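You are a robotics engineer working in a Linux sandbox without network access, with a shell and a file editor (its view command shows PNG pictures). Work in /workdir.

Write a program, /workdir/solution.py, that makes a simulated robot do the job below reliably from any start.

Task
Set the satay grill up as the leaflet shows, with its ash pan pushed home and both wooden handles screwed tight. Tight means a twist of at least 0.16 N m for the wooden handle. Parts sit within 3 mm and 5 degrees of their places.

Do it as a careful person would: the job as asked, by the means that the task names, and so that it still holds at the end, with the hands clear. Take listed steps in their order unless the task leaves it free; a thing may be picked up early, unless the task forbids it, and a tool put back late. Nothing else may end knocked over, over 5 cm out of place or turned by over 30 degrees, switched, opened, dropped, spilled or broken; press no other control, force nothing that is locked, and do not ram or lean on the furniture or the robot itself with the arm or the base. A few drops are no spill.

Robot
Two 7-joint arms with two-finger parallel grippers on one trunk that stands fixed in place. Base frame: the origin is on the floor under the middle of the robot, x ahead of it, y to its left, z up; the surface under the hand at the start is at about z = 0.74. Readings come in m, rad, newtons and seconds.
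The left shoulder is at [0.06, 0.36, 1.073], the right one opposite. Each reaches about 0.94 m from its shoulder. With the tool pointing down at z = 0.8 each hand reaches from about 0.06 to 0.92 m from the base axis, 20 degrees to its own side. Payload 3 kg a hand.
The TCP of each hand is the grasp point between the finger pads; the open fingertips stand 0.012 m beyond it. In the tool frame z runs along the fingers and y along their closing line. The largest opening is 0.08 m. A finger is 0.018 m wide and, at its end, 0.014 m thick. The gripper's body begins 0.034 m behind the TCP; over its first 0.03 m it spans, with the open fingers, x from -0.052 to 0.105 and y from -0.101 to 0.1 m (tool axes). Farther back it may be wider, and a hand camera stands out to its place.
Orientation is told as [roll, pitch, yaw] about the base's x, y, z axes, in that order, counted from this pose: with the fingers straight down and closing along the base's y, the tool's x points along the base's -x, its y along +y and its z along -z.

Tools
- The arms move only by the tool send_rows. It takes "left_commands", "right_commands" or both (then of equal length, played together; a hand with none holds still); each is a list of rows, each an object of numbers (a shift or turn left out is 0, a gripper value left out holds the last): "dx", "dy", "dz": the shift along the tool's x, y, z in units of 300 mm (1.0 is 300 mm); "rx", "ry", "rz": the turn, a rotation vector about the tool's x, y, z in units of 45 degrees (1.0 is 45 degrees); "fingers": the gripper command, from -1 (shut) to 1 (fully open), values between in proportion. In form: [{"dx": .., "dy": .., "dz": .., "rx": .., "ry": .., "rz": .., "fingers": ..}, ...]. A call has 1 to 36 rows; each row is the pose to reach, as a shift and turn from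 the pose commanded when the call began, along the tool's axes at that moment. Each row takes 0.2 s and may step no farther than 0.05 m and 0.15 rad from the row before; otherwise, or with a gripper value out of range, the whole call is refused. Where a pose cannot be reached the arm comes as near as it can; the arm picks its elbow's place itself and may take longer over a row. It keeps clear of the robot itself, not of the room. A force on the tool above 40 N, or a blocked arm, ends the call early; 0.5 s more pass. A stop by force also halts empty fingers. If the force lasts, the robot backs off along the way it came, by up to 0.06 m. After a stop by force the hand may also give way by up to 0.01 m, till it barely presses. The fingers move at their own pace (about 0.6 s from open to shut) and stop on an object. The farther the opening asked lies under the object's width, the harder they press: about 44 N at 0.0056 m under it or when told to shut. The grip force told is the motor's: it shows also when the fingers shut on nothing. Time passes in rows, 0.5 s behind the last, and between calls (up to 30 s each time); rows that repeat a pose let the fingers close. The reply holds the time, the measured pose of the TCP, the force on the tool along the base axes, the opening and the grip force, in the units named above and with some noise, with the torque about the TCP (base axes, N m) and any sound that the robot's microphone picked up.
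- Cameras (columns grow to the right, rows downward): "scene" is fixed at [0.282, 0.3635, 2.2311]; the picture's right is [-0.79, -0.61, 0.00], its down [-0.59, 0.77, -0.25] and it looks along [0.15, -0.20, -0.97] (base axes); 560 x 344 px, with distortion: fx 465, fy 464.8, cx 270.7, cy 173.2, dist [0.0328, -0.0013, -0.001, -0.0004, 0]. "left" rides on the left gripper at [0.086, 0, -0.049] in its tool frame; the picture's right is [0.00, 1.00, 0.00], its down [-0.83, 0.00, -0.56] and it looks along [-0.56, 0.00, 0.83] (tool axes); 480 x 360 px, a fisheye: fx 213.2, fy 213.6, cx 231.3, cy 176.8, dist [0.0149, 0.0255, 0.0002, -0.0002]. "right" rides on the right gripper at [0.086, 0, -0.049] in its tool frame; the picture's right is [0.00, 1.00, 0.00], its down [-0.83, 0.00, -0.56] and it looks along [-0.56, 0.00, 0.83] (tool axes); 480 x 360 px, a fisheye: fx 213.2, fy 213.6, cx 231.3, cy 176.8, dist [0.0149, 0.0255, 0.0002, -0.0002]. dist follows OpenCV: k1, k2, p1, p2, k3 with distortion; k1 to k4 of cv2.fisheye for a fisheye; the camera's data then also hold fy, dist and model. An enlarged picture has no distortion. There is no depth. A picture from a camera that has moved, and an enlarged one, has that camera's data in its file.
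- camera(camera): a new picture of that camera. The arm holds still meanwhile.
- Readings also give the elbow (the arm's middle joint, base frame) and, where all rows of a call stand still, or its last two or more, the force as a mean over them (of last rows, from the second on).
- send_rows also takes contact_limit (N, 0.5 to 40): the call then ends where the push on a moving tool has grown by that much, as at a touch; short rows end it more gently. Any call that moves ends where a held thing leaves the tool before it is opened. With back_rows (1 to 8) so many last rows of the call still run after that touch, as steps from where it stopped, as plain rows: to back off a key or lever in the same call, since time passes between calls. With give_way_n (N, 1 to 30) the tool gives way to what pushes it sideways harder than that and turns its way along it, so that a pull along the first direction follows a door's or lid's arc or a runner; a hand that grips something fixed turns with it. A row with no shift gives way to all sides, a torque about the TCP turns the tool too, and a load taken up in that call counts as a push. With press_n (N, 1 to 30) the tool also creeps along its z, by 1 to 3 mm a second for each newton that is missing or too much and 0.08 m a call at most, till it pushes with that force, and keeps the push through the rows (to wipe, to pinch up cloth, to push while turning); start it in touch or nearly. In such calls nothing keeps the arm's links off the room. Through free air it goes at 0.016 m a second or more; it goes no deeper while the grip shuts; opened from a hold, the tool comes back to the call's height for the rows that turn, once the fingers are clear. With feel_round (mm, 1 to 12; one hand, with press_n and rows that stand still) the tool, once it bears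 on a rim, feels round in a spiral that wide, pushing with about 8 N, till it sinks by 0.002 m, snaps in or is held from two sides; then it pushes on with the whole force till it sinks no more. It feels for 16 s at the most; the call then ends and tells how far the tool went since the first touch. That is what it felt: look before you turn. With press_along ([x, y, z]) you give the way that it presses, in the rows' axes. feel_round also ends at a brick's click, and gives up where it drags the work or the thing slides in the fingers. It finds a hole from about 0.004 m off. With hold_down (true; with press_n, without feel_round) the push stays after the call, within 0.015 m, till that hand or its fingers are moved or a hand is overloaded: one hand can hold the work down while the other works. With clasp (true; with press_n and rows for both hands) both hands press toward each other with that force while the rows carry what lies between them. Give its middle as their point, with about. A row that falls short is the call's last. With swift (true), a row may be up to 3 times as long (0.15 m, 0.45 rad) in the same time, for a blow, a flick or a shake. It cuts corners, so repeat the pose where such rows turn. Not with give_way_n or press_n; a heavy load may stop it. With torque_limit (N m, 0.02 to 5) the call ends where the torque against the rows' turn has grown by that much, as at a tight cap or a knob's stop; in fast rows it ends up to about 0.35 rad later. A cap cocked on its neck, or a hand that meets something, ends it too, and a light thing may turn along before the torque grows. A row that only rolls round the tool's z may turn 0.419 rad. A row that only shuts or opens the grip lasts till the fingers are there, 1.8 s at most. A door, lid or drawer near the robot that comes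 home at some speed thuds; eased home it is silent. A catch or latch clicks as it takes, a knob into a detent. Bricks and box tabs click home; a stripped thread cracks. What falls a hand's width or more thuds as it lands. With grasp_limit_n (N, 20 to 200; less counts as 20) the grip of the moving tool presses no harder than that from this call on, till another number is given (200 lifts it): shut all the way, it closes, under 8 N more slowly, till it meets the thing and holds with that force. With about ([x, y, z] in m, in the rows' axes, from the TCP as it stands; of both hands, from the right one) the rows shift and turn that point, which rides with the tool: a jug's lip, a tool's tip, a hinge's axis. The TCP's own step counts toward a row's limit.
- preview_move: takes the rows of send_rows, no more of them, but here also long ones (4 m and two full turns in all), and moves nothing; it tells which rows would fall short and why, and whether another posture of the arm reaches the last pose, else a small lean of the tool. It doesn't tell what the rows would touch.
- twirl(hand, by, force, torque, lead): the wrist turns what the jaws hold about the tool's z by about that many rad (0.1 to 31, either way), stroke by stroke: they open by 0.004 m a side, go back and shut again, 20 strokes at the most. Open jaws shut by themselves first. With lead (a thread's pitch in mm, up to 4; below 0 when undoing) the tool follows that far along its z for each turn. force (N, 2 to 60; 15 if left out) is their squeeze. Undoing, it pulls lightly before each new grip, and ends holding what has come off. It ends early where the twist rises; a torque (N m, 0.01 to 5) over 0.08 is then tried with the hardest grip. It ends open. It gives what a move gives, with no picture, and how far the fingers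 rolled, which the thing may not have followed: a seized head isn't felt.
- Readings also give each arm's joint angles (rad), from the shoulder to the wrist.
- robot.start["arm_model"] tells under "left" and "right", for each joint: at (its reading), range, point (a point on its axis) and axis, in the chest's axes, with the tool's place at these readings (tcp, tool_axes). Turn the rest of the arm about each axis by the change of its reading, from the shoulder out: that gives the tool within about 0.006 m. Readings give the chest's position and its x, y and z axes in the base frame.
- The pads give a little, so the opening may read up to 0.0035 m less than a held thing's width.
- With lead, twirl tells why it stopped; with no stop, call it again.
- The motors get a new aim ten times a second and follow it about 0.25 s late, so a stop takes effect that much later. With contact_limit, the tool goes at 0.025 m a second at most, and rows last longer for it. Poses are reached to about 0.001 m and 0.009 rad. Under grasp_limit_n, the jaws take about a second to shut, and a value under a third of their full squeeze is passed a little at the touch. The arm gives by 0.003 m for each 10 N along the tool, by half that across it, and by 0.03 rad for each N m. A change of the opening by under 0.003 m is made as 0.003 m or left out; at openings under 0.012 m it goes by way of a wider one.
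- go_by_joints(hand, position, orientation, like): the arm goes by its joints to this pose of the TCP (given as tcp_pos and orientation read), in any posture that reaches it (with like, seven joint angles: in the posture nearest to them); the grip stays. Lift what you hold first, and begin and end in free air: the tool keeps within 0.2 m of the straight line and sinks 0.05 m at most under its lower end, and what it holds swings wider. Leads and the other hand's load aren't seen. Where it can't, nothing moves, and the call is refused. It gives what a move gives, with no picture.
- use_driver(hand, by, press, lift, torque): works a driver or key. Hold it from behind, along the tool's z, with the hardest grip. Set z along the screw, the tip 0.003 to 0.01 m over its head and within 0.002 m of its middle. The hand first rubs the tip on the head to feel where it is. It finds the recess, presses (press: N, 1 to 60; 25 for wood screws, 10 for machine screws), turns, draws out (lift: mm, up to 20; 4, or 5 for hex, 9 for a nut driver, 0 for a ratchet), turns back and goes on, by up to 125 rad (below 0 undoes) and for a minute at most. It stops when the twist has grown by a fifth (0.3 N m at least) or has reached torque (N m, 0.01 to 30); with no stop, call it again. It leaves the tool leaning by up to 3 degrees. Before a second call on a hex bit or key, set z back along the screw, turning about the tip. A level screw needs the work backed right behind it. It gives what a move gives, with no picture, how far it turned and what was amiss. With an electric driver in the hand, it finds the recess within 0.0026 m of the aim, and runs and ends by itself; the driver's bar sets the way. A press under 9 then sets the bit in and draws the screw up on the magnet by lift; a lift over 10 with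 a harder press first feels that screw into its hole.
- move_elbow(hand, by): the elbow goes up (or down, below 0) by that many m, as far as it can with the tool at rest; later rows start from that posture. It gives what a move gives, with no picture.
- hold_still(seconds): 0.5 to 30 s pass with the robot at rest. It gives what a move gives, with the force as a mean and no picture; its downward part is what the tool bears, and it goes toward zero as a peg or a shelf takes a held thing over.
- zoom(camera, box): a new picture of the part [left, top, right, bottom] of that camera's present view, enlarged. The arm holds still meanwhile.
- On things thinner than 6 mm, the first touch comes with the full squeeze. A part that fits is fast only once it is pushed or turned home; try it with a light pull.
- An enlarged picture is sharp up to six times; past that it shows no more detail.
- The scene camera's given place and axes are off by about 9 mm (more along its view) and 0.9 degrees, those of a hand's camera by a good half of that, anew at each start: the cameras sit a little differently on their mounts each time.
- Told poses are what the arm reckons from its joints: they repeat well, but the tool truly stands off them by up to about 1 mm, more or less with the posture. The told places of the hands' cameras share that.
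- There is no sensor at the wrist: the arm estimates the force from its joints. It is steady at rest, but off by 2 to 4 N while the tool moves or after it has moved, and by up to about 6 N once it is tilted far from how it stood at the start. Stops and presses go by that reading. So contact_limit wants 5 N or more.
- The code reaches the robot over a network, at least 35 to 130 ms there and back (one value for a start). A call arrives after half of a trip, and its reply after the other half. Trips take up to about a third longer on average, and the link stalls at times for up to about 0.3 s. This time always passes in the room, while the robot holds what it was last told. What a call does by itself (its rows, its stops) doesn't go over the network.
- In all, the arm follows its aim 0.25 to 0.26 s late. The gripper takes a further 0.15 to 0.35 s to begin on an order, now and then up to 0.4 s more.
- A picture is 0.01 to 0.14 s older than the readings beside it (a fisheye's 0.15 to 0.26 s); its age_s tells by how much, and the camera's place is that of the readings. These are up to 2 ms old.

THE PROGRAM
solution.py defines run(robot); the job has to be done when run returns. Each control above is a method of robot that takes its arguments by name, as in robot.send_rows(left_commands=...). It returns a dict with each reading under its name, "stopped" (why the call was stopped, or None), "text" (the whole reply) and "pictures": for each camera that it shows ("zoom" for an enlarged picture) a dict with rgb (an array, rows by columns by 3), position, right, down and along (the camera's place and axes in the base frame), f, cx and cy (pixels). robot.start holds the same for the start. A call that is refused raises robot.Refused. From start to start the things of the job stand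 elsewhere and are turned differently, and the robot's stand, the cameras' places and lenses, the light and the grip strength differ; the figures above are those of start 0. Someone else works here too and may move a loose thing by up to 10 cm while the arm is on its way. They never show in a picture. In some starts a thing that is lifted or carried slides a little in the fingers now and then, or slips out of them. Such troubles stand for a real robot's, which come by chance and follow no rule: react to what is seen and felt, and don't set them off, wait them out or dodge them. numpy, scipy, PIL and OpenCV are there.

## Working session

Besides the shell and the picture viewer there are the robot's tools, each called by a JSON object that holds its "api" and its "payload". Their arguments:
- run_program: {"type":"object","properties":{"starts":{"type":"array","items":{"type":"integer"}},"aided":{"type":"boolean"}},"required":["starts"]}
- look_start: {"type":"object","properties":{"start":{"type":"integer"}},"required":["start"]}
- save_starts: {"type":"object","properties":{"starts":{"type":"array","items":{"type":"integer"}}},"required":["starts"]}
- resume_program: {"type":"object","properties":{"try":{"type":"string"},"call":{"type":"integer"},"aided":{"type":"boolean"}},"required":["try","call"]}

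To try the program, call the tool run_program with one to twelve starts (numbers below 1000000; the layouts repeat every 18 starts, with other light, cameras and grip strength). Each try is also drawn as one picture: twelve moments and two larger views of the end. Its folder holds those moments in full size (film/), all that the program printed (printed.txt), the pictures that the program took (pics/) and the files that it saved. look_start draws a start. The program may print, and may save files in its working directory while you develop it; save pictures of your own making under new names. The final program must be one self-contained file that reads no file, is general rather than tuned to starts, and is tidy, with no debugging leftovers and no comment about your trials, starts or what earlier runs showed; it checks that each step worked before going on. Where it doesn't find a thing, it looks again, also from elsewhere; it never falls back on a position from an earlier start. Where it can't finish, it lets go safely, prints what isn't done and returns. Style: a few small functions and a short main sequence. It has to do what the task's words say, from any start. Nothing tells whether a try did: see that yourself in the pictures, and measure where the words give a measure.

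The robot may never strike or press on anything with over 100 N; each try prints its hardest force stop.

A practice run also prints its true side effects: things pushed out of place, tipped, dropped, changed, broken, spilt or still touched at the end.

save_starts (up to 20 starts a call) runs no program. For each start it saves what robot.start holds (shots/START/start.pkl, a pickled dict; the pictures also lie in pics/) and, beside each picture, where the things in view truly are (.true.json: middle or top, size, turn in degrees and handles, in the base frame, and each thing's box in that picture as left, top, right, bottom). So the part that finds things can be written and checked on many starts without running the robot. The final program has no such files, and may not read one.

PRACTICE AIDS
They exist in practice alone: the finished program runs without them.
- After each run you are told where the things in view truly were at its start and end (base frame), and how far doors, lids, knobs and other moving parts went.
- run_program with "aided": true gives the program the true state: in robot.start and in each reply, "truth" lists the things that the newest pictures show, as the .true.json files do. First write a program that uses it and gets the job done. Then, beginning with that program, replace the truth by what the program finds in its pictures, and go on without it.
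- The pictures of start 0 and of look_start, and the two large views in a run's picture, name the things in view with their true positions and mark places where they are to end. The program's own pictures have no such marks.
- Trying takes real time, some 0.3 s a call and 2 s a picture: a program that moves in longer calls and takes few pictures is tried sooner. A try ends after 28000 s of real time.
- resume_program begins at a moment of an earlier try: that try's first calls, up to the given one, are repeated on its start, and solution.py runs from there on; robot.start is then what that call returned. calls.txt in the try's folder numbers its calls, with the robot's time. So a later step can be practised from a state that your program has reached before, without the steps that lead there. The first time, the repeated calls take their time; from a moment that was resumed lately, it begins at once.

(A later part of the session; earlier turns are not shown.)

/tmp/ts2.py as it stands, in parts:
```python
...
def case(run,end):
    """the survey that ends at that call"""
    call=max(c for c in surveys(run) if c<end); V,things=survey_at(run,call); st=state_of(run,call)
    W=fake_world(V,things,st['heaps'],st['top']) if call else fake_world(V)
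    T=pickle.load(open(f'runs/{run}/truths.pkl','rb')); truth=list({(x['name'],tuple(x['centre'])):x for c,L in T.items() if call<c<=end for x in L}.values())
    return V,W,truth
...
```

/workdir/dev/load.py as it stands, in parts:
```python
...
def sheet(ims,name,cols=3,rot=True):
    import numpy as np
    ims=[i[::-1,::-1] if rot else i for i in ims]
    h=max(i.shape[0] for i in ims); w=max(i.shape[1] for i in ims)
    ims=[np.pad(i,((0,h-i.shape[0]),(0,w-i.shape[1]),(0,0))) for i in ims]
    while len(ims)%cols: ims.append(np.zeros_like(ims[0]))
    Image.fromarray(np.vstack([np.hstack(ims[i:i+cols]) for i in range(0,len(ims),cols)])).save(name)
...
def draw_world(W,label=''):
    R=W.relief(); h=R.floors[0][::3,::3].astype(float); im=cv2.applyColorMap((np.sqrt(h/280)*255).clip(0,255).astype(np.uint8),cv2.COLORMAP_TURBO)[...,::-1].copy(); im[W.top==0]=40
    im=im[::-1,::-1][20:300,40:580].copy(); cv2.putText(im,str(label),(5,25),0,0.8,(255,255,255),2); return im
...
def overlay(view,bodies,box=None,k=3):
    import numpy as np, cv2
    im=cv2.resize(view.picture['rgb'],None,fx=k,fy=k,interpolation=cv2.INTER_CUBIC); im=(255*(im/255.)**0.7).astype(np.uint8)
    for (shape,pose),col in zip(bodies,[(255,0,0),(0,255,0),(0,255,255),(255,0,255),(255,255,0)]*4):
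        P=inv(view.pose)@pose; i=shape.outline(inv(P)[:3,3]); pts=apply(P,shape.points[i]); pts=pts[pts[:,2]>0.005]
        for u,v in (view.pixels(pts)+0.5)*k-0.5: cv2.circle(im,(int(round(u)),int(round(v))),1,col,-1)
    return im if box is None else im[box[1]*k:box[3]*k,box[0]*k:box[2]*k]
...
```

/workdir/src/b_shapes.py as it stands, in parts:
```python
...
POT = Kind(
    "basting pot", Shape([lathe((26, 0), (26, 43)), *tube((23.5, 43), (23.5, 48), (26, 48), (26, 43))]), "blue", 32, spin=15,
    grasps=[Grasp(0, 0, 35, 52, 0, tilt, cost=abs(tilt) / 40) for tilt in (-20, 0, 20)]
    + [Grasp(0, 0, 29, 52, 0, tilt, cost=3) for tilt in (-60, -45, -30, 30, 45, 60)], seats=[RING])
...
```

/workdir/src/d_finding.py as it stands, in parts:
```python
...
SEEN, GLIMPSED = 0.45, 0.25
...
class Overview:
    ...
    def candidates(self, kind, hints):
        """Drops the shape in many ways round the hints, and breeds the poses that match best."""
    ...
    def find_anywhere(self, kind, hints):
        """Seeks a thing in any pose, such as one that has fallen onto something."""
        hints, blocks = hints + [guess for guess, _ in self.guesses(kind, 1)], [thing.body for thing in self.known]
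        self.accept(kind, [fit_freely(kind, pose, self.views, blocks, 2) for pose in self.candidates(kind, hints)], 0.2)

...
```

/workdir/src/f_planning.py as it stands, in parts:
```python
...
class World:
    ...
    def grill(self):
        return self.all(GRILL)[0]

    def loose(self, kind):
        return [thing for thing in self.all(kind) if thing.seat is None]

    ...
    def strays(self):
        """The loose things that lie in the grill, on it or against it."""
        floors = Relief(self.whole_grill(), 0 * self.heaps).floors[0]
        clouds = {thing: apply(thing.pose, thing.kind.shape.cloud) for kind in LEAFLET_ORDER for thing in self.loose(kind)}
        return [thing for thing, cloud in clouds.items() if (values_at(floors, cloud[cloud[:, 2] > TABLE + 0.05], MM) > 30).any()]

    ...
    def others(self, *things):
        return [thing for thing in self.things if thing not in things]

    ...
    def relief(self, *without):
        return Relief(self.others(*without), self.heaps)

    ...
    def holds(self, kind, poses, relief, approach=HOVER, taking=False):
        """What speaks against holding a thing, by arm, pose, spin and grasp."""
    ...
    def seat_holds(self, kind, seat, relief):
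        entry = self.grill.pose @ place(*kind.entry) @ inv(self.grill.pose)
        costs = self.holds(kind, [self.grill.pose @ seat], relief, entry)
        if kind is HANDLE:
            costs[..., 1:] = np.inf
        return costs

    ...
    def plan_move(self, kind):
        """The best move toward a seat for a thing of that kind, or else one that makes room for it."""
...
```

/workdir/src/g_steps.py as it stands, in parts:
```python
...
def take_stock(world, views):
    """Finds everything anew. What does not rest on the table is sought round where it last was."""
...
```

```bash
cd /workdir && cat src/g_*.py src/h_*.py
```

```text
# ---------------------------------------------------------------- looking and travelling

LOOKOUTS = [(0.52, 0.12, 1.05, 0), (0.62, -0.08, 1.03, 55), (0.73, 0.06, 1.03, -180), (0.73, 0.42, 1.05, -90),
            (0.5, 0.52, 1.08, 0)]
SEARCH_ORDER = [GRATE, PAN, LOG, POT, LID, HANDLE, BAR, SHIELD]
WORK_SPACE = box((-215, 215), (-115, 60), (20, 150)) * MM


def travel(world, arm, target):
    """Takes the hand and its load to a pose, if need be by way of its parking place."""
    relief, other = world.relief(arm.load), world.other_arm(arm).balls
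    lowest = 0.06 if arm.load else 0.15
    for stops in ([target], [arm.parked, target]):
        ways = [find_way(arm, a, b, relief, arm.cloud, other, lowest) for a, b in zip([arm.pose, *stops], stops)]
        if all(ways):
            arm.follow(sum(ways, []))
            return arm.lift_elbow()
    raise Trouble(f"the {arm.name} hand has no clear way")


def park(world, *arms):
    for arm in arms:
        if gap(arm.pose, arm.parked)[0] > 0.01:
            travel(world, arm, arm.parked)
        arm.untwist()
        if arm.reading("opening") < 0.075:
            arm.grip(0.08)


def look_round(world):
    """Pictures of the whole table, each time from somewhat other places."""
    views, aside = [], shift(*next(world.variations))
    park(world, *world.arms)
    for arm in world.arms:
        for x, y, z, yaw in LOOKOUTS:
            travel(world, arm, aside @ flat(x, arm.side * y, z, arm.side * yaw * DEG) @ DOWN)
            views.append(arm.look())
        park(world, arm)
        views.append(arm.look())
    return views


def find_grill(world, views):
    """Finds the grill; the first time, it also serves to calibrate the cameras."""
    guesses = [guess for guess, _ in Overview(views, world.heaps).guesses(GRILL, 3)]
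    guesses += [reversed_end_for_end(GRILL, guesses[0])] + [on_table(grill.pose) for grill in world.all(GRILL)]
    if world.things:
        pose, share = max((fit_resting(GRILL, guess, views, []) for guess in guesses), key=lambda fit: fit[1])
    else:
        fits = [calibrate(views, guess) for guess in guesses]
        fits.append(calibrate(views, max(fits, key=lambda fit: fit[1])[0]))
        pose, share, errors = max(fits, key=lambda fit: fit[1])
        for arm in world.arms:
            arm.mount_error = errors[arm]
    if share < SEEN:
        raise Trouble("the grill was not found")
    world.things = world.things or [Thing(GRILL, pose)]
    world.put_grill(pose)


def missing(things):
    return [kind for kind in SEARCH_ORDER for _ in kind.seats[sum(thing.kind is kind for thing in things):]]


def take_stock(world, views):
    """Finds everything anew. What does not rest on the table is sought round where it last was."""
    find_grill(world, views)
    overview = Overview(views, world.heaps)
    overview.strike(*world.whole_grill())
    for kind in missing(overview.known):
        overview.find_on_table(kind)
    overview.find_on_table(BLOCK, 0.2)
    if SHIELD in missing(overview.known):
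        overview.find_shield_in_block()
    for kind in missing(overview.known):
        overview.find_anywhere(kind, world.hints(kind))
    if lost := missing(overview.known):
        raise Trouble(f"a {lost[0].name} was not found")
    world.things = overview.known
    check_fitted(world, views)
    world.heaps, world.top = overview.heaps(), overview.top


def check_fitted(world, views):
    """Looks whether the fitted things are still in their places. Those low in the grill may be hidden."""
    for thing in world.whole_grill()[1:]:
        pose, share = fit_freely(thing.kind, thing.pose, views, world.blocks(thing), 2)
        gone = share < GLIMPSED and thing.kind in (BAR, SHIELD, POT, LID)
        if gone or (share > 0.62 and not near(thing.kind, pose, thing.pose, 4, 5)):
            thing.seat = None
            raise Trouble(f"the {thing.kind.name} has left its place")


def refit(world, thing, views):
    """Corrects the pose of a loose thing that should still be about where it was."""
    pose, share = fit_resting(thing.kind, thing.pose, views, world.others(thing), 2)
    if share < SEEN:
        raise Trouble(f"the {thing.kind.name} is no longer where it was")
    if thing is world.grill:
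        world.put_grill(pose)
    else:
        thing.pose = pose


def fit_grill(world, view, slack):
    level = on_table(world.grill.pose)
    spread = (slack, slack, 1.2, 0.2, 0.2, slack / 4)
    return fit_pose(GRILL.shape, level, [view], level @ place(0, 0, 70), spread, world.blocks(world.grill))


def look_at_grill(world, arm):
    """Refits the grill. Gives the arm's own view of it and one from the other arm that agrees with that."""
    own, side = arm.look(), world.other_arm(arm).zoom(apply(world.grill.pose, WORK_SPACE))
    from_side, share = fit_grill(world, side, 3)
    if share < SEEN:
        raise Trouble("the grill is no longer where it was")
    world.put_grill(from_side)
    pose, share = fit_grill(world, own, 1.5)
    if share > GLIMPSED:
        world.put_grill(pose)
        side.correction = pose @ inv(from_side)
    return [own, side]


def refit_load(world, arm, views):
    """Sees how the load lies between the fingers."""
    thing = arm.load
    as_before, slid = (fit_pose(thing.kind.shape, arm.pose @ arm.held, views, arm.pose, spread, world.blocks(thing))
                       for spread in ((1.2, 0.5, 1, 0.3, 1, 0.3), (6, 0.6, 4, 0.5, 5, 0.3)))
    pose, share = slid if slid[1] > as_before[1] + 0.05 else as_before
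    sunk = (inv(arm.pose) @ pose @ inv(arm.held))[2, 3]
    if share > GLIMPSED:
        thing.pose, arm.held = pose, inv(arm.pose) @ pose
    if share <= GLIMPSED or sunk > 0.012:
        raise Trouble(f"the {thing.kind.name} does not lie well in the fingers")


def near(kind, pose, other, millimetres, degrees):
    distance, angle = gap(pose @ shift(*kind.shape.middle), other @ shift(*kind.shape.middle))
    return distance < millimetres * MM and angle < degrees * DEG


def check_seated(world, thing, views):
    """Looks whether a fitted thing is in its place. If it shows elsewhere, it is loose again."""
    pose, share = fit_freely(thing.kind, thing.pose, views, world.blocks(thing), 1.5)
    if share > SEEN and near(thing.kind, pose, thing.pose, 2.7, 4.5):
        return
    other, more = fit_freely(thing.kind, thing.pose, views, world.blocks(thing), 6)
    pose, share = (other, more) if more > share + 0.05 else (pose, share)
    if share < GLIMPSED:
        thing.seat = None
        raise Trouble(f"the {thing.kind.name} is not in its place")
    if not near(thing.kind, pose, thing.pose, 2.7, 4.5):
        thing.pose, thing.seat = pose, None


# ---------------------------------------------------------------- picking up and putting down

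def pick(world, move):
    thing, arm, grasp = move.thing, move.arm, move.grasp
    thing.pose = move.start
    park(world, world.other_arm(arm))
    arm.grip(grasp.opening * MM)
    travel(world, arm, before(thing.pose @ grasp.taking, 0.06))
    refit(world, thing, [arm.look()])
    arm.settle(before(thing.pose @ grasp.taking, 0.03))
    refit(world, thing, [arm.look()])
    if not arm.feel(thing.pose @ grasp.taking, 2):
        raise Trouble(f"the hand met something on its way to the {thing.kind.name}")
    if not max(-6, 1 - grasp.width) < arm.grip(0) / MM - grasp.width < 3:
        raise Trouble(f"the fingers missed the {thing.kind.name}")
    arm.load, arm.held, arm.taken_at = thing, inv(grasp.pose), thing.pose
    arm.follow(straight(arm.pose, shift(z=0.03) @ arm.pose, 0.007))
    refit_load(world, arm, [arm.look()])


def release(arm, opening):
    if arm.load:
        arm.load.pose, arm.load = arm.pose @ arm.held, None
    arm.grip(opening * MM)


def withdraw(arm):
    arm.follow(straight(arm.pose, HOVER @ arm.pose, 0.012))


def put_aside(world, move):
    arm, thing = move.arm, move.thing
    travel(world, arm, shift(z=0.03) @ move.end @ inv(arm.held))
    refit_load(world, arm, [arm.look()])
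    arm.settle(shift(z=0.015) @ move.end @ inv(arm.held))
    if not arm.feel(shift(z=-1 * MM) @ move.end @ inv(arm.held), 5):
        raise Trouble(f"the {thing.kind.name} could not be put down")
    release(arm, move.grasp.opening)
    thing.pose = move.end
    withdraw(arm)


def line_up(world, arm, within):
    """Brings the load to a pose in the grill's frame, by sight."""
    for _ in range(4):
        refit_load(world, arm, look_at_grill(world, arm))
        close = near(arm.load.kind, arm.load.pose, world.grill.pose @ within, 2.5, 1.5)
        arm.settle(world.grill.pose @ within @ inv(arm.held))
        if close:
            return
    raise Trouble(f"the {arm.load.kind.name} could not be lined up")


def push_home(world, arm, within):
    """Pushes the load lightly into its place and looks whether it is there."""
    kind, outward = arm.load.kind, unit(np.array(arm.load.kind.entry))
    felt_home = arm.feel(world.grill.pose @ place(*-2.5 * outward) @ within @ inv(arm.held), 3.5)
    refit_load(world, arm, look_at_grill(world, arm))
    short = (apply(inv(world.grill.pose), arm.load.middle) - apply(within, kind.shape.middle))[0] @ outward
    return short < (2 + felt_home * (kind is LOG)) * MM and near(kind, arm.load.pose, world.grill.pose @ within, 4, 4)


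def feel_onto_stud(world, arm, within):
    seat = world.grill.pose @ within
    if not arm.feel(shift(z=4 * MM) @ seat @ inv(arm.held), 3):
        arm.link.call("send_rows", **{f"{arm.name}_commands": [{}] * 4}, press_n=10, feel_round=4)
    return (arm.pose @ arm.held)[2, 3] - seat[2, 3] < 7 * MM


def insert(world, arm, within):
    """Takes the load into its place. Where that fails, it backs out and aims a little differently."""
    kind = arm.load.kind
    for along, across in ((0, 0), (0, 0.7), (1.5, 0), (-1.5, 0), (0, -1), (0, 0)):
        aim = place(*np.array([along, 0, 0]) + across * np.cross(unit(np.array(kind.entry)), (1, 0, 0))) @ within
        line_up(world, arm, place(*kind.entry) @ aim)
        outside = arm.pose
        with suppress(Trouble):
            if (feel_onto_stud if kind is HANDLE else push_home)(world, arm, aim):
                return
        arm.follow(straight(arm.pose, outside, 0.004))
    raise Trouble(f"the {kind.name} did not go into its place")


def screw_tight(arm, handle):
    arm.settle(flat(*handle.pose[:3, 3], yaw_of(handle.pose)) @ HANDLE.grasps[0].pose)
    for _ in range(3):
        if "rose to the torque" in arm.link.call("twirl", hand=arm.name, by=25, lead=1.25, torque=0.3)["text"]:
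            return
    raise Trouble("the handle did not get tight")


def fit_in(world, move):
    arm, thing = move.arm, move.thing
    within = inv(world.grill.pose) @ move.end
    travel(world, arm, world.entry(move) @ inv(arm.held))
    insert(world, arm, within)
    release(arm, move.grasp.opening)
    if thing.kind is HANDLE:
        screw_tight(arm, thing)
    thing.pose, thing.seat = world.grill.pose @ within, move.seat
    withdraw(arm)
    check_seated(world, thing, look_at_grill(world, arm))


def move_both(world, changes, **options):
    return world.link.drive({arm: [change @ arm.pose for change in changes] for arm in world.arms}, **options)


def carry_grill(world, carry):
    """Both hands take the grill by its walls and set it down elsewhere."""
    grill, hands = world.grill, list(zip(world.arms, carry.grips))
    world.put_grill(on_table(grill.pose))
    park(world, *world.arms)
    for arm, grip in hands:
        arm.grip(14 * MM)
        travel(world, arm, HOVER @ grill.pose @ grip)
    refit(world, grill, [arm.look() for arm in world.arms])
    for arm, grip in hands:
        arm.settle(shift(z=0.035) @ grill.pose @ grip)
        if not arm.feel(grill.pose @ grip, 2):
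            raise Trouble("the hand met something on its way to the grill's wall")
    if not all([0.5 * MM < arm.grip(0) < 6 * MM for arm in world.arms]):
        raise Trouble("the fingers missed the grill's wall")
    end = on_table(carry.path[-1])
    poses = [*straight(grill.pose, carry.path[0], 0.004), *carry.path, *straight(carry.path[-1], end, 0.004)]
    if stopped := move_both(world, [pose @ inv(grill.pose) for pose in poses]):
        held = max((arm.pose @ inv(grip) for arm, grip in hands), key=lambda pose: pose[2, 3])
        move_both(world, straight(shift(), shift(z=TABLE - held[2, 3]), 0.004), contact_limit=25)
        world.put_grill(on_table(held))
        raise Trouble(f"the grill could not be carried ({stopped})")
    world.put_grill(end)
    for arm in world.arms:
        arm.grip(14 * MM)
    move_both(world, straight(shift(), HOVER, 0.012))
    refit(world, grill, [arm.look() for arm in world.arms])


def let_go(world):
    """Sets down what a hand still holds, if it can where it came from, and takes the hands up."""
    for arm in world.arms:
        if gap(arm.pose, arm.parked)[0] > 0.01:
            arm.mishaps.append(arm.pose)
        if arm.load and arm.reading("opening") > 1 * MM:
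            with suppress(Trouble):
                travel(world, arm, shift(z=0.03) @ arm.taken_at @ inv(arm.held))
                refit_load(world, arm, [arm.look()])
                arm.settle(shift(z=0.022) @ arm.taken_at @ inv(arm.held))
            arm.feel(shift(z=TABLE - 2 * MM - apply(arm.pose, arm.cloud)[:, 2].min()) @ arm.pose, 5)
        elif arm.load:
            world.fallen.append(Thing(arm.load.kind, arm.pose @ arm.held))
        release(arm, np.clip(arm.reading("opening") / MM + 8, 14, 80))
    for arm in world.arms:
        with suppress(Trouble):
            arm.follow(straight(arm.pose, raised(arm.pose, TABLE + 0.19), 0.012))


def perform(world, move):
    pick(world, move)
    (put_aside if move.seat is None else fit_in)(world, move)


def bring_grill_near(world):
    """Carries the grill to where the hands can work on it, after clearing away what it would hem in."""
    for _ in range(5):
        carries, hemmed_in = plan_grill(world)
        way = [Thing(GRILL, pose) for carry in carries for pose in carry.path[::-3]]
        move = hemmed_in and world.move_away(hemmed_in, way)
        if not move:
            break
        perform(world, move)
    for carry in carries:
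        carry_grill(world, carry)


def install(world, kind):
    """Brings all things of a kind to their seats."""
    for _ in range(10):
        if not world.free_seats(kind):
            return
        move = world.plan_move(kind)
        if move is None:
            break
        perform(world, move)
    raise Trouble(f"no way was found to fit the {kind.name}")


def inspect(world):
    """With the hands clear, looks from both sides whether all that shows is still in its place."""
    park(world, *world.arms)
    views = [arm.zoom(apply(world.grill.pose, WORK_SPACE)) for arm in world.arms]
    for view in views:
        pose, share = fit_grill(world, view, 3)
        if share < SEEN:
            raise Trouble("the grill is no longer where it was")
        view.correction = world.grill.pose @ inv(pose)
    check_fitted(world, views)


def set_up(world):
    take_stock(world, look_round(world))
    for kind in LEAFLET_ORDER:
        if kind in (HANDLE, BAR) and not world.strays():
            bring_grill_near(world)
        install(world, kind)
    inspect(world)


def run(robot):
    world = World(Link(robot))
    for _ in range(14):
        try:
            return set_up(world)
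        except Trouble as trouble:
            print(trouble)
            let_go(world)
    print("not done:", ", ".join(kind.name for kind in LEAFLET_ORDER if world.free_seats(kind)) or "the last check")
```

```bash
cd /workdir && cat dev/log.py dev/extra.py dev/load.py /tmp/h.py /tmp/ts2.py /tmp/t8.py lg.sh; ls /tmp/*.py; nproc; free -g
```

```text
# ======== development logging (not part of the final program)
import pickle, time, traceback, os
_log = open('log.txt', 'w'); _state = dict(calls=0, truth=[], t=0, world=None)
def log(*a):
    print('[%d %.0fs]' % (_state['calls'], _state['t']), *a, file=_log, flush=True)
def _r(v, n=1): return np.round(np.asarray(v, float), n).tolist()
def true_pose(t):
    n=t['name'].split()[-1]; P=flat(*t['centre'][:2],t['foot_top_z'][0],t['yaw']*DEG)
    if n=='grill': return n,GRILL,P@shift(y=0.0295)
    if n=='pan': return n,PAN,P@shift(y=-0.033)
    if n=='handle': return n,HANDLE,(flat(*t['centre'],t['yaw']*DEG)@turn(y=-PI/2) if t['tilt']>45 else flat(*t['centre'],0))@shift(z=-0.0265)
    if n=='block': return n,BLOCK,P@turn(z=PI/2)
    return n,dict(grate=GRATE,log=LOG,bar=BAR,shield=SHIELD,pot=POT,lid=LID).get(n),P
def _versus(shape, pose):
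    c = apply(pose, shape.middle)[0]; best = None
    for t in _state['truth']:
        n, K, P = true_pose(t)
        if K is not None and K.shape is shape:
            tc = apply(P, shape.middle)[0] if K is GRILL else np.array(t['centre'])
            if best is None or norm(c - tc) < norm(best[0]): best = (c - tc, t)
    return '' if best is None else 'err %s tilt %s/%.1f yaw %s/%.1f' % (_r(best[0] / MM), best[1]['tilt'], np.arccos(np.clip(pose[2, 2], -1, 1)) / DEG, best[1]['yaw'], yaw_of(pose) / DEG)
_call = Link.call
def call(self, control, **kw):
    _state['calls'] += 1
    r = _call(self, control, **kw)
    _state['t'] = r.get('t', _state['t'])
    if r.get('truth') and control in ('camera', 'zoom'):
        _state['truth'] = r['truth']; _state.setdefault('truths', {})[_state['calls']] = r['truth']
    extra = [l for l in r['text'].split('\n') if l and not l.startswith(('left_', 'right_', 't:', 'chest', 'truth', 'stopped')) and 'joints allow' not in l and control not in ('camera', 'zoom')]
    opts = {k: v for k, v in kw.items() if 'commands' not in k}
    if control == 'go_by_joints': opts = dict(before=_state.get(kw['hand']), after=r[kw['hand'] + '_joint angles']); extra.append('UNTWIST')
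    for h in ('left', 'right'): _state[h] = r.get(h + '_joint angles', _state.get(h))
    if 'short by' in r['text']: extra.append(str([_state['left'], _state['right']]))
    if r.get('stopped') or extra:
        hands = [h for h in ('left', 'right') if h + '_commands' in kw or kw.get('hand') == h]
        log('  ', control, opts, (r.get('stopped') or '')[:90], ' / '.join(extra)[:400], [(_r(r[h + '_contact_force']), r[h + '_opening']) for h in hands])
    return r
Link.call = call
_fit_pose = fit_pose
_names = {id(k.shape): k.name for k in LEAFLET_ORDER + [GRILL, BLOCK]}
def fit_pose(shape, pose, views, axes, spread, blocks=(), **kw):
    p, q = _fit_pose(shape, pose, views, axes, spread, blocks, **kw)
    if len(views) < 4:
        import sys
        f = sys._getframe(1); who = f.f_code.co_name if f.f_code.co_name != 'fit_resting' else f.f_back.f_code.co_name
        if who == 'fit_freely': who = f.f_back.f_code.co_name + ('' if spread[0] < 3 else '_wide')
        if who == '<genexpr>': who = 'refit_load' if spread[0] < 2 else 'wide'
        if who == 'fit_grill': who = 'own' if 'dist' in views[0].picture else 'side'
        log('   fit', who, _names[id(shape)], 'q %.2f' % q, 'chg', _r(twist_of(inv(axes) @ p @ inv(pose) @ axes) / MM_AND_DEG), _versus(shape, p))
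        _state.setdefault('fits', []).append((_state['calls'], _names[id(shape)], pose, p, axes, spread, [v.pose for v in views], [v.hand[1] for v in views], [(_names.get(id(b), None) or round(2000 * abs(b.solids[0][:, 1]).min()), P) for b, P in blocks]))
    return p, q
def dump(world):
    pickle.dump(dict(things=[(t.kind.name, t.pose, None if t.seat is None else [i for i, s in enumerate(t.kind.seats) if s is t.seat][0]) for t in world.things],
                     heaps=world.heaps.astype(np.uint16), top=world.top, arms=[(a.mount_error, a.table_tint) for a in world.arms]), open('state%03d.pkl' % _state['calls'], 'wb'))
def restore(world, path):
    d = pickle.load(open(path, 'rb')); K = {k.name: k for k in LEAFLET_ORDER + [GRILL, BLOCK]}
    world.things = [Thing(K[n], p, None if s is None else K[n].seats[s]) for n, p, s in d['things']]; world.heaps = d['heaps'].astype(float); world.top = d['top']
    for a, (m, t) in zip(world.arms, d['arms']): a.mount_error, a.table_tint = m, t
def _wrap(name):
    f = globals().get(name)
    if f is None: return
    def g(*a, **k):
        w = a[0] if isinstance(a[0], World) else None; t0 = time.process_time()
        if name == 'look_round' and RESUME and not _state.get('resumed'):
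            _state['resumed'] = True; restore(w, '/workdir/runs/%s/state%03d.pkl' % RESUME[:2]); _state['calls'] = RESUME[1]
            if len(RESUME) < 3: return None
        if name == 'look_round' and w.things: dump(w)
        if name == 'take_stock' and a[1] is None: return
        if name == 'pick':
            dump(w); m = a[1]; k_ = m.thing.kind
            log('PICK', k_.name, m.arm.name, 'grasp', [i for i, x in enumerate(k_.grasps) if x is m.grasp], 'from', _r(m.start[:3, 3], 3), 'to', _r(m.end[:3, 3], 3), 'seat' if m.seat is not None else 'spot', 'dq', [_r(x.reading('joint angles') - x.posture(x.pose).joints)[:3:2] for x in w.arms])
        else: log(name.upper(), *[x.kind.name if isinstance(x, Thing) else x.name for x in a if isinstance(x, (Thing, Kind, Arm))])
        try: r = f(*a, **k)
        except Trouble as e:
            log('TROUBLE in', name, e); raise
        if name == 'take_stock':
            log('  found', ' '.join(t.kind.name.split()[-1] + '*' * (t.seat is not None) for t in w.things), [_r(twist_of(x.mount_error) / MM_AND_DEG) for x in w.arms], 'cpu %.0f' % (time.process_time() - t0)); dump(w)
        return r
    globals()[name] = g
for _n in ('look_round', 'take_stock', 'install', 'pick', 'put_aside', 'fit_in', 'carry_grill', 'let_go', 'screw_tight', 'push_home', 'feel_onto_stud', 'inspect'): _wrap(_n)
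_anywhere = Overview.find_anywhere
def find_anywhere(self, kind, hints):
    n = len(self.known); _anywhere(self, kind, hints); t = self.known[-1]
    if n == len(self.known): return log('  anywhere', kind.name, 'NOT FOUND')
    _state['truth'] = list({(x['name'], tuple(x['centre'])): x for c, T in _state.get('truths', {}).items() if c > _state['calls'] - 22 for x in T}.values())
    log('  anywhere', kind.name, 'at', _r(t.middle, 3), 'in grill', _r(apply(inv(self.known[0].pose), t.middle)[0] / MM, 0), _versus(*t.body))
Overview.find_anywhere = find_anywhere
_run = run
def run(robot):
    import socket; log('START', time.strftime('%H:%M:%S'), socket.gethostname(), os.cpu_count(), os.getcwd())
    try: _run(robot)
    except Exception:
        log(traceback.format_exc()); print(traceback.format_exc()[-150:])
    pickle.dump(_state.get('fits'), open('fits.pkl', 'wb')); pickle.dump(_state.get('truths'), open('truths.pkl', 'wb')); log('END', time.strftime('%H:%M:%S'), 'cpu %.0f' % time.process_time())

# ======== drop test (practice only)
_rng = np.random.default_rng()
_dropped = {}
LEAFLET_ORDER[:] = [HANDLE, PAN, GRATE, LOG, BAR, POT, LID, SHIELD]
_chance = {HANDLE: 0.3, PAN: 0.3, GRATE: 0.5, LOG: 0.5, BAR: 0.4, POT: 1, LID: 1, SHIELD: 1}
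_travel = travel
def travel(world, arm, target):
    import sys
    who = sys._getframe(1).f_code.co_name
    if arm.load and who in ('fit_in', 'put_aside') and _dropped.get(arm.load.kind, 0) < 1 and _rng.random() < _chance[arm.load.kind]:
        kind = arm.load.kind; _dropped[kind] = _dropped.get(kind, 0) + 1
        def follow(path, **kw):
            del arm.follow
            n = min(len(path), 34); k = int(_rng.integers(n // 4, n)); more = min(80, arm.reading('opening') / MM + 12)
            rows = [row(inv(arm.pose) @ p) for p in path[:min(n, k + 2)]]
            for r in rows[max(0, k - 1):]: r['fingers'] = more / 40 - 1
            arm.link.call('send_rows', **{arm.name + '_commands': rows + [rows[-1]]})
            arm.grip(more * MM); P = arm.pose @ arm.held; arm.load.pose, arm.load = P, None
            log('DROPPED', kind.name, 'row', k, 'of', len(path), 'in grill', _r(apply(inv(world.grill.pose) @ P, kind.shape.middle)[0] / MM, 0))
            raise Trouble('test drop of ' + kind.name)
        arm.follow = follow
    return _travel(world, arm, target)
_let_go = let_go
def let_go(world):
    _let_go(world); _state['fails'] = _state.get('fails', 0) + 1
    if _state['t'] > 1700 or _state['fails'] > sum(_dropped.values()) + 3: raise RuntimeError('enough')
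_install = install
def install(world, kind):
    if world.free_seats(kind): _install(world, kind)
import sys,pickle,time,glob; sys.path.insert(0,'/workdir')
def source(parts='abcdefgh'): return ''.join(open(f).read() for f in sorted(glob.glob('/workdir/src/[%s]_*.py'%parts)))
def survey(s): return pickle.load(open(f'/workdir/runs/012_start{s}/survey.pkl' if s<9 else f'/workdir/runs/013_start{s+18}/survey.pkl','rb'))
from PIL import Image
def sheet(ims,name,cols=3,rot=True):
    import numpy as np
    ims=[i[::-1,::-1] if rot else i for i in ims]
    h=max(i.shape[0] for i in ims); w=max(i.shape[1] for i in ims)
    ims=[np.pad(i,((0,h-i.shape[0]),(0,w-i.shape[1]),(0,0))) for i in ims]
    while len(ims)%cols: ims.append(np.zeros_like(ims[0]))
    Image.fromarray(np.vstack([np.hstack(ims[i:i+cols]) for i in range(0,len(ims),cols)])).save(name)
def true_pose(t):
    n=t['name'].split()[-1]; P=flat(*t['centre'][:2],t['foot_top_z'][0],t['yaw']*DEG)
    if n=='grill': return n,GRILL,P@shift(y=0.0295)
    if n=='pan': return n,PAN,P@shift(y=-0.033)
    if n=='handle': return n,HANDLE,(flat(*t['centre'],t['yaw']*DEG)@turn(y=-PI/2) if t['tilt']>45 else flat(*t['centre'],0))@shift(z=-0.0265)
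    if n=='block': return n,BLOCK,P@turn(z=PI/2)
    S=dict(grate=GRATE,log=LOG,bar=BAR,shield=SHIELD,pot=POT,lid=LID).get(n)
    return n,S,P
def all_truth(D):
    T={}
    for v in D:
        for t in v.get('truth') or []: T[(t['name'],tuple(t['centre']))]=t
    return [x for x in map(true_pose,T.values()) if x[1]]
class FakeArm:
    def __init__(s,name): import numpy as np; s.name=name; s.side=1 if name=='left' else -1; s.mount_error=np.eye(4); s.hand=hand_shape(80); s.table_tint=None; s.mount=shift(0.086,0,-0.049)@turn(y=-0.597)@turn(z=PI/2); s.pose=np.eye(4)
def views_of(s,tags=('park',0,1,2,3,4)):
    A={n:FakeArm(n) for n in('left','right')}; D=[v for v in survey(s) if v['tag'] in tags]
    return [View(v['pic'],A[v['hand']]) for v in D],list(A.values()),all_truth([v for v in survey(s) if v['tag']!='leaflet'])
def world_of(s):
    W=fake_world(); d=pickle.load(open(f'/workdir/dev/world{s}.pkl','rb'))
    K={k.name:k for k in LEAFLET_ORDER+[GRILL,BLOCK]}
    W.things=[Thing(K[n],p) for n,p in d['things']]; W.heaps=d['heaps']; W.top=d['top']; return W
def draw_world(W,label=''):
    R=W.relief(); h=R.floors[0][::3,::3].astype(float); im=cv2.applyColorMap((np.sqrt(h/280)*255).clip(0,255).astype(np.uint8),cv2.COLORMAP_TURBO)[...,::-1].copy(); im[W.top==0]=40
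    im=im[::-1,::-1][20:300,40:580].copy(); cv2.putText(im,str(label),(5,25),0,0.8,(255,255,255),2); return im
def load_pic(path):
    import json, numpy as np
    d=json.load(open(path.replace('.png','.json'))); d['rgb']=np.array(Image.open(path).convert('RGB')); return d
def overlay(view,bodies,box=None,k=3):
    import numpy as np, cv2
    im=cv2.resize(view.picture['rgb'],None,fx=k,fy=k,interpolation=cv2.INTER_CUBIC); im=(255*(im/255.)**0.7).astype(np.uint8)
    for (shape,pose),col in zip(bodies,[(255,0,0),(0,255,0),(0,255,255),(255,0,255),(255,255,0)]*4):
        P=inv(view.pose)@pose; i=shape.outline(inv(P)[:3,3]); pts=apply(P,shape.points[i]); pts=pts[pts[:,2]>0.005]
        for u,v in (view.pixels(pts)+0.5)*k-0.5: cv2.circle(im,(int(round(u)),int(round(v))),1,col,-1)
    return im if box is None else im[box[1]*k:box[3]*k,box[0]*k:box[2]*k]
def run_views(run):
    """{call: View} for a run, with its calibration, and the fits that it made"""
    import numpy as np, os
    d=f'/workdir/runs/{run}'; calls=[int(l.split()[0]) for l in open(d+'/calls.txt') if l.split()[-1]=='camera']
    pics=[p for p in sorted(glob.glob(d+'/pics/*.png')) if not os.path.basename(p).startswith('000') and 'zoom' not in p]
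    st=pickle.load(open(sorted(glob.glob(d+'/state*.pkl'))[0],'rb')); A={}
    for n,(m,t) in zip(('left','right'),st['arms']): A[n]=FakeArm(n); A[n].mount_error=m; A[n].table_tint=t
    class Lazy(dict):
        def __missing__(s,c):
            p=pics[calls.index(c)]; s[c]=View(load_pic(p),A[p.split('_')[-1][:-4]]); return s[c]
    V=Lazy(); V.calls=calls
    return V,pickle.load(open(d+'/fits.pkl','rb'))
def run_fits(run):
    """views, and fits as dicts with the true centre"""
    import re, numpy as np
    V,F=run_views(run); K={k.name:k for k in LEAFLET_ORDER+[GRILL,BLOCK]}; out=[]
    L=[l for l in open(f'/workdir/runs/{run}/log.txt') if '    fit ' in l]; assert len(L)==len(F)
    for f,l in zip(F,L):
        m=re.search(r'err (\[.*?\]) tilt (\S+)/\S+ yaw (\S+)/',l); k=K[f[1]]
        out.append(dict(call=f[0],kind=k,init=f[2],pose=f[3],axes=f[4],spread=f[5],who=l.split()[3],n=len(f[6]),more=f[8:],
            true=None if not m else apply(f[3],k.shape.middle)[0]-np.array(eval(m[1]))*MM,tilt=m and float(m[2]),yaw=m and float(m[3])))
    return V,out
def recalibrate(run,V):
    G=pickle.load(open(sorted(glob.glob(f'/workdir/runs/{run}/state*.pkl'))[0],'rb'))['things'][0][1]
    W=[V[c] for c in V.calls[:12]]
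    for v in W: v.hand=(hand_shape(80),v.tool)
    G,q,E=calibrate(W,G); G,q,E=max((G,q,E),calibrate(W,G),key=lambda r:r[1])
    for a,e in E.items(): a.mount_error=e
    return G

class Run:
    """A run of the newer log format: its views by call, and its fits with views, blocks and truth."""
    def __init__(s,run):
        import re, os, numpy as np
        s.d=d=f'/workdir/runs/{run}'; s.K={k.name:k for k in LEAFLET_ORDER+[GRILL,BLOCK]}
        s.calls=[int(l.split()[0]) for l in open(d+'/calls.txt') if l.split()[-1] in('camera','zoom')]
        s.pics=[p for p in sorted(glob.glob(d+'/pics/*.png')) if not os.path.basename(p).startswith('000')]
        s.calls=s.calls[-len(s.pics):]
        F=pickle.load(open(d+'/fits.pkl','rb')) or []; L=[l for l in open(d+'/log.txt') if '    fit ' in l]; assert len(L)==len(F); s.fits=[]; s.cache={}
        for f,l in zip(F,L):
            m=re.search(r'err (\[.*?\]) tilt (\S+)/\S+ yaw (\S+)/',l); k=s.K[f[1]]
            s.fits.append(dict(call=f[0],kind=k,init=f[2],pose=f[3],axes=f[4],spread=f[5],who=l.split()[3],poses=f[6],tools=f[7],blocks=f[8],q=float(l.split(' q ')[1].split()[0]),
                true=None if not m else apply(f[3],k.shape.middle)[0]-np.array(eval(m[1]))*MM,tilt=m and float(m[2]),yaw=m and float(m[3])))
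    def picture(s,c): return load_pic(s.pics[s.calls.index(c)])
    def blocks(s,f): return [(s.K[n].shape if isinstance(n,str) else hand_shape(n),P) for n,P in f['blocks']]
    def views(s,f):
        import numpy as np
        out=[]; i=s.calls.index(f['call'])
        for P,T in zip(f['poses'],f['tools']):
            c=min(s.calls[max(0,i-1):i+1][::-1],key=lambda c:round(norm(np.array(s.picture(c)['position'])-(T@FakeArm('left').mount)[:3,3]),3))
            a=FakeArm('left'); v=View(s.picture(c),a); a.mount_error=inv(v.told)@P
            hands=[(n,B) for n,B in f['blocks'] if not isinstance(n,str) and norm(B[:3,3]-T[:3,3])<0.003]
            v.hand=(hand_shape(hands[0][0] if hands else f['kind'].grasps[0].opening//2*2 if f['kind'].grasps else 14),T); out.append(v)
        return out
    def at(s,call,who=None): return [f for f in s.fits if f['call']==call and who in(None,f['who'])][-1]

def first_views(run):
    R=Run(run); A={n:FakeArm(n) for n in('left','right')}
    V=[View(load_pic(p),A[p.split('_')[-1][:-4]]) for p in R.pics[:12]]
    st=pickle.load(open(sorted(glob.glob(R.d+'/state*.pkl'))[0],'rb'))
    return R,V,A,st

def fake_view(pic,arm):
    arm.pose=camera_pose(pic)@inv(arm.mount); return View(pic,arm)
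def survey_at(run,call):
    """The 12 views of the survey that begins after that call, and the last state before it."""
    import os
    R=Run(run); A={n:FakeArm(n) for n in('left','right')}; S=sorted(glob.glob(R.d+'/state*.pkl'),key=lambda p:int(p.split('state')[-1][:-4]))
    before=[p for p in S if int(p.split('state')[-1][:-4])<=call] or S[:1]; st=pickle.load(open(before[-1],'rb'))
    for n,(m,t) in zip(A,st['arms']): A[n].mount_error=m; A[n].table_tint=t
    i=[c>call for c in R.calls].index(True)
    V=[fake_view(load_pic(p),A[p.split('_')[-1][:-4]]) for p in R.pics[i:i+12]]
    return V,[Thing(R.K[n],p,None if k is None else R.K[n].seats[k]) for n,p,k in st['things']]

def fake_world(V=None,things=(),heaps=None,top=None):
    W=World.__new__(World); W.link=None; W.fallen=[]; W.things=list(things); W.heaps=np.zeros(CELLS.shape[:2]) if heaps is None else heaps.astype(float); W.top=top; W.arms=[]
    for name,side in(('left',1),('right',-1)):
        old=[v.arm for v in V or [] if v.arm.name==name]
        a=old[0] if old else FakeArm(name); a.load=None; a.mishaps=[]
        a.parked=flat(0.48,0.03+side*0.6,1.04,-side*1.15)@DOWN@turn(y=-0.35); a.posture=lambda t,side=side:Posture(side,np.asarray(t)); a.parked_balls=a.posture(a.parked).balls; a.pose=a.parked
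        W.arms.append(a)
    return W
def state_of(run,call,after=False):
    d=f'/workdir/runs/{run}'; S=sorted(glob.glob(d+'/state*.pkl'),key=lambda p:int(p.split('state')[-1][:-4])); n=lambda p:int(p.split('state')[-1][:-4])
    return pickle.load(open([p for p in S if n(p)>call][0] if after else ([p for p in S if n(p)<=call] or S[:1])[-1],'rb'))
exec(open('/workdir/dev/load.py').read()); exec(source('abcdefg'))
np.set_printoptions(suppress=True,precision=2,linewidth=200)
exec(open('/tmp/h.py').read())
import re
def surveys(run): return [int(re.match(r'\[(\d+)',l)[1]) for l in open(f'runs/{run}/log.txt') if 'LOOK_ROUND' in l]
def case(run,end):
    """the survey that ends at that call"""
    call=max(c for c in surveys(run) if c<end); V,things=survey_at(run,call); st=state_of(run,call)
    W=fake_world(V,things,st['heaps'],st['top']) if call else fake_world(V)
    T=pickle.load(open(f'runs/{run}/truths.pkl','rb')); truth=list({(x['name'],tuple(x['centre'])):x for c,L in T.items() if call<c<=end for x in L}.values())
    return V,W,truth
_a=Overview.accept
def acc(self,kind,fits,least):
    r=[q*self.match(kind,p[None])[0]**.5 for p,q in fits]; self_=self; globals()['O']=self
    if r and VERBOSE: print('%s %.2f%s'%(kind.name.split()[-1][:3],max(r),'' if max(r)>least else '!'),end=' ')
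    return _a(self,kind,fits,least)
Overview.accept=acc; VERBOSE=True
def draw_heaps(W):
    return draw_world(W)
exec(open('/workdir/dev/load.py').read()); exec(source('abcdefg'))
fm=lambda P:'(%.2f %.2f %.0f)'%(P[0,3],P[1,3],yaw_of(P)/DEG)
def perform(W,m):
    t=m.thing; g=[i for i,x in enumerate(t.kind.grasps) if x is m.grasp][0]
    out.append('%s %s%d%s'%(t.kind.name.split()[-1][:3],m.arm.name[0],g,'' if m.seat is not None else '>%.2f,%.2f'%tuple(m.end[:2,3]))); t.pose,t.seat=m.end,m.seat
def carry_grill(W,c):
    out.append('CARRY %s %s %.0f'%(fm(c.path[-1]),(c.grips[0][:3,3]*1000).round().astype(int).tolist(),(c.path[0][2,3]-TABLE)*1000)); W.put_grill(on_table(c.path[-1]))
def rehearse(W):
    bring_grill_near(W); im=draw_world(W,s)
    for kind in LEAFLET_ORDER:
        if kind is BAR: bring_grill_near(W)
        try: install(W,kind)
        except Trouble as e:
            out.append(kind.name+' FAIL')
            for t in W.loose(kind): t.seat=W.free_seats(kind)[0]; t.pose=W.grill.pose@t.seat
    return im
if __name__=='__main__':
  ims=[]
  for s in map(int,sys.argv[1:]):
    W=world_of(s); out=[fm(W.grill.pose)]; t0=time.time(); ims.append(rehearse(W))
    print(s,' | '.join(out),round(time.time()-t0),flush=True)
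  sheet(ims,'pics/w%s.png'%sys.argv[1],3,False)
#!/bin/bash
# lg.sh run [from-pattern] : compact log
f=/workdir/runs/$1/log.txt
if [ -n "$2" ]; then sed -n "/$2/,\$p" $f; else cat $f; fi | grep -v '^  ' | sed -e 's/the force on the tool changed by as much as was asked[^[]*/TOUCH /; s/-0\.0\b/0/g; s/\b0\.0\b/0/g; s/    / /; s/wooden //; s/, /,/g' | cut -c1-${3:-210}
/tmp/b1.py
/tmp/c1.py
/tmp/c2.py
/tmp/e1.py
/tmp/f1.py
/tmp/f2.py
/tmp/f3.py
/tmp/f4.py
/tmp/f5.py
/tmp/f6.py
/tmp/f6b.py
/tmp/f7.py
/tmp/f8.py
/tmp/f9.py
/tmp/g1.py
/tmp/h.py
/tmp/j1.py
/tmp/j2.py
/tmp/k1.py
/tmp/k2.py
/tmp/k3.py
/tmp/k3lib.py
/tmp/k4.py
/tmp/k5.py
/tmp/k6.py
/tmp/l5.py
/tmp/n1.py
/tmp/o1.py
/tmp/o2.py
/tmp/p1.py
/tmp/p2.py
/tmp/r1.py
/tmp/r2.py
/tmp/r3.py
/tmp/r4.py
/tmp/r5.py
/tmp/s1.py
/tmp/s2.py
/tmp/search.py
/tmp/sl.py
/tmp/t1.py
/tmp/t10.py
/tmp/t2.py
/tmp/t3.py
/tmp/t4.py
/tmp/t5.py
/tmp/t6.py
/tmp/t7.py
/tmp/t8.py
/tmp/t9.py
/tmp/ts1.py
/tmp/ts2.py
/tmp/ts3.py
/tmp/ts4.py
/tmp/ts5.py
/tmp/v.py
/tmp/v1.py
/tmp/z1.py
/tmp/z2.py
2
               total        used        free      shared  buff/cache   available
Mem:               3           0           3           0           0           3
Swap:              0           0           0
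```

```bash
cd /workdir && mv dev/extra.py dev/droptest.py && python - <<'E'
import re
p='src/d_finding.py'; s=open(p).read()
s=s.replace("for pose in self.candidates(kind, hints)], 0.2)","for pose in self.candidates(kind, hints)], 0.15)")
open(p,'w').write(s)
p='src/g_steps.py'; s=open(p).read()
s=s.replace("""world.others(thing), 2)
    if share < SEEN:""","""world.others(thing), 2)
    if share < GLIMPSED:""")
open(p,'w').write(s)
E
./lg.sh 023_start86 | tail -30; grep -n "^\[73[01]" runs/023_start86/log.txt | cut -c1-200
```

```text
[682 1615s] fit own grill q 0.76 chg [-3.9,-0.8,0.5,0,0,0] err [0.4,0.9,0.5] tilt 0/0 yaw -80.0/-80.3
[682 1615s] fit check_seated pot lid q 0.81 chg [0.8,-0.9,0.8,0.1,-0.1,0] err [1.2,0.5,0.8] tilt 0/0.1 yaw -25.0/69.7
[682 1615s] INSTALL wind shield
[682 1615s] PICK wind shield left grasp [3] from [0.678,0.453,0.748] to [0.781,-0.06,0.817] seat dq [[0.5,-0.5],[0.3,-0.3]]
[687 1627s] fit refit wind shield q 0.95 chg [0,0.1,0,0,0,-0.3] err [-0.9,-1.2,0] tilt 0/0 yaw -4.0/-3.7
[691 1631s] fit refit wind shield q 0.91 chg [-0.1,0.3,0,0,0,0] err [-0.9,-0.9,0] tilt 0/0 yaw -4.0/-3.7
[695 1636s] fit refit_load wind shield q 0.68 chg [-0.1,-0.1,-0.1,0.1,0.2,-0.1] err [-1.0,-0.6,-0.1] tilt 0/0.2 yaw -4.0/-3.6
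[695 1636s] fit wide wind shield q 0.68 chg [-0.1,-0.1,-0.1,0.1,0.2,-0.2] err [-1.0,-0.6,-0.1] tilt 0/0.2 yaw -4.0/-3.6
[695 1636s] FIT_IN
[696 1640s] send_rows {}  heard: thud [([-0.2,0,-0.4],0.016)]
[697 1640s] DROPPED wind shield row 8 of 21 in grill [-310.0,51.0,180.0]
[697 1640s] TROUBLE in fit_in test drop of wind shield
[697 1640s] TROUBLE in install test drop of wind shield
[697 1640s] LET_GO
[701 1644s] LOOK_ROUND
[710 1670s] move_elbow {'hand': 'left','by': 0.2}  left hand out of reach,approached as far as the arm can: row 1 [([-1.6,0.8,-0.3],0.0797)]
[724 1702s] move_elbow {'hand': 'right','by': 0.2}  right hand out of reach,approached as far as the arm can: row 1 [([1.6,-0.7,4.0],0.0799)]
[731 1716s] TAKE_STOCK
[731 1716s]   anywhere wind shield at [0.689,0.256,0.744] in grill [-327.0,20.0,4.0] err [-2.1,0.1,2.3] tilt 90/88.2 yaw -23.0/-23.1
[731 1716s] TROUBLE in take_stock the skewer bar has left its place
[731 1716s] LET_GO
[735 1749s] Traceback (most recent call last):
<run_path>.Trouble: the skewer bar has left its place

During handling of the above exception,another exception occurred:

Traceback (most recent call last):
RuntimeError: enough

[735 1749s] END 21:39:14 cpu 343
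352:[731 1716s] TAKE_STOCK
353:[731 1716s]   anywhere wind shield at [0.689, 0.256, 0.744] in grill [-327.0, 20.0, 4.0] err [-2.1, 0.1, 2.3] tilt 90/88.2 yaw -23.0/-23.1
354:[731 1716s] TROUBLE in take_stock the skewer bar has left its place
355:[731 1716s] LET_GO
```

```bash
cd /workdir && cat > /tmp/u1.py <<'E'
exec(open('/tmp/ts2.py').read())
V,W,truth=case('023_start84',563); take_stock(W,V); print()
for t in truth:
    if 'pot' in t['name'] or 'lid' in t['name']: print(t['name'],t['centre'],t['tilt'],t['yaw'])
pot=W.loose(POT)[0]; print(inv(W.grill.pose)@pot.pose, pot.middle, W.grill.pose)
rel=W.relief(pot); st=W.holds(POT,[pot.pose],rel,taking=True); print(np.isfinite(st).sum(), st.min((0,1,2)))
ends=W.seat_holds(POT,POT.seats[0],rel); print(ends.min((1,2)))
print(st.min((1,2)))
print([t.kind.name for t in W.strays()])
m=W.plan_move(POT); print(m and (m.arm.name,m.end,m.seat))
sheet([draw_world(W)]+[overlay(v,[pot.body],k=1) for v in V[:2]+V[6:9]],'pics/u1.png',3,False)
E
python /tmp/u1.py
```

```text
pot 0.25! lid 0.46 shi 0.03! blo 0.41 shi 0.60 pot 0.72 
basting pot [0.546, 0.062, 0.766] 90 109.0
basting pot lid [0.595, -0.26, 0.755] 0 175.0
[[-0.02  0.88  0.47  0.14]
 [ 0.02  0.47 -0.88 -0.12]
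 [-1.   -0.   -0.03  0.03]
 [ 0.    0.    0.    1.  ]] [0.55 0.06 0.77] [[-0.17  0.98 -0.    0.71]
 [-0.98 -0.17 -0.    0.19]
 [ 0.    0.    1.    0.74]
 [ 0.    0.    0.    1.  ]]
6 [inf inf inf 3.2 3.2 inf inf inf 3.2]
[[1.72 1.28 1.72  inf  inf  inf  inf  inf  inf]
 [1.79 1.36 1.79  inf  inf  inf  inf  inf  inf]]
[[ inf  inf  inf 3.2  3.2   inf  inf  inf 3.2 ]
 [ inf  inf  inf 3.24 5.62  inf  inf  inf 3.24]]
['basting pot']
('left', array([[-0.71,  0.71,  0.  ,  0.45],
       [-0.71, -0.71,  0.  ,  0.3 ],
       [ 0.  ,  0.  ,  1.  ,  0.74],
       [ 0.  ,  0.  ,  0.  ,  1.  ]]), None)
```

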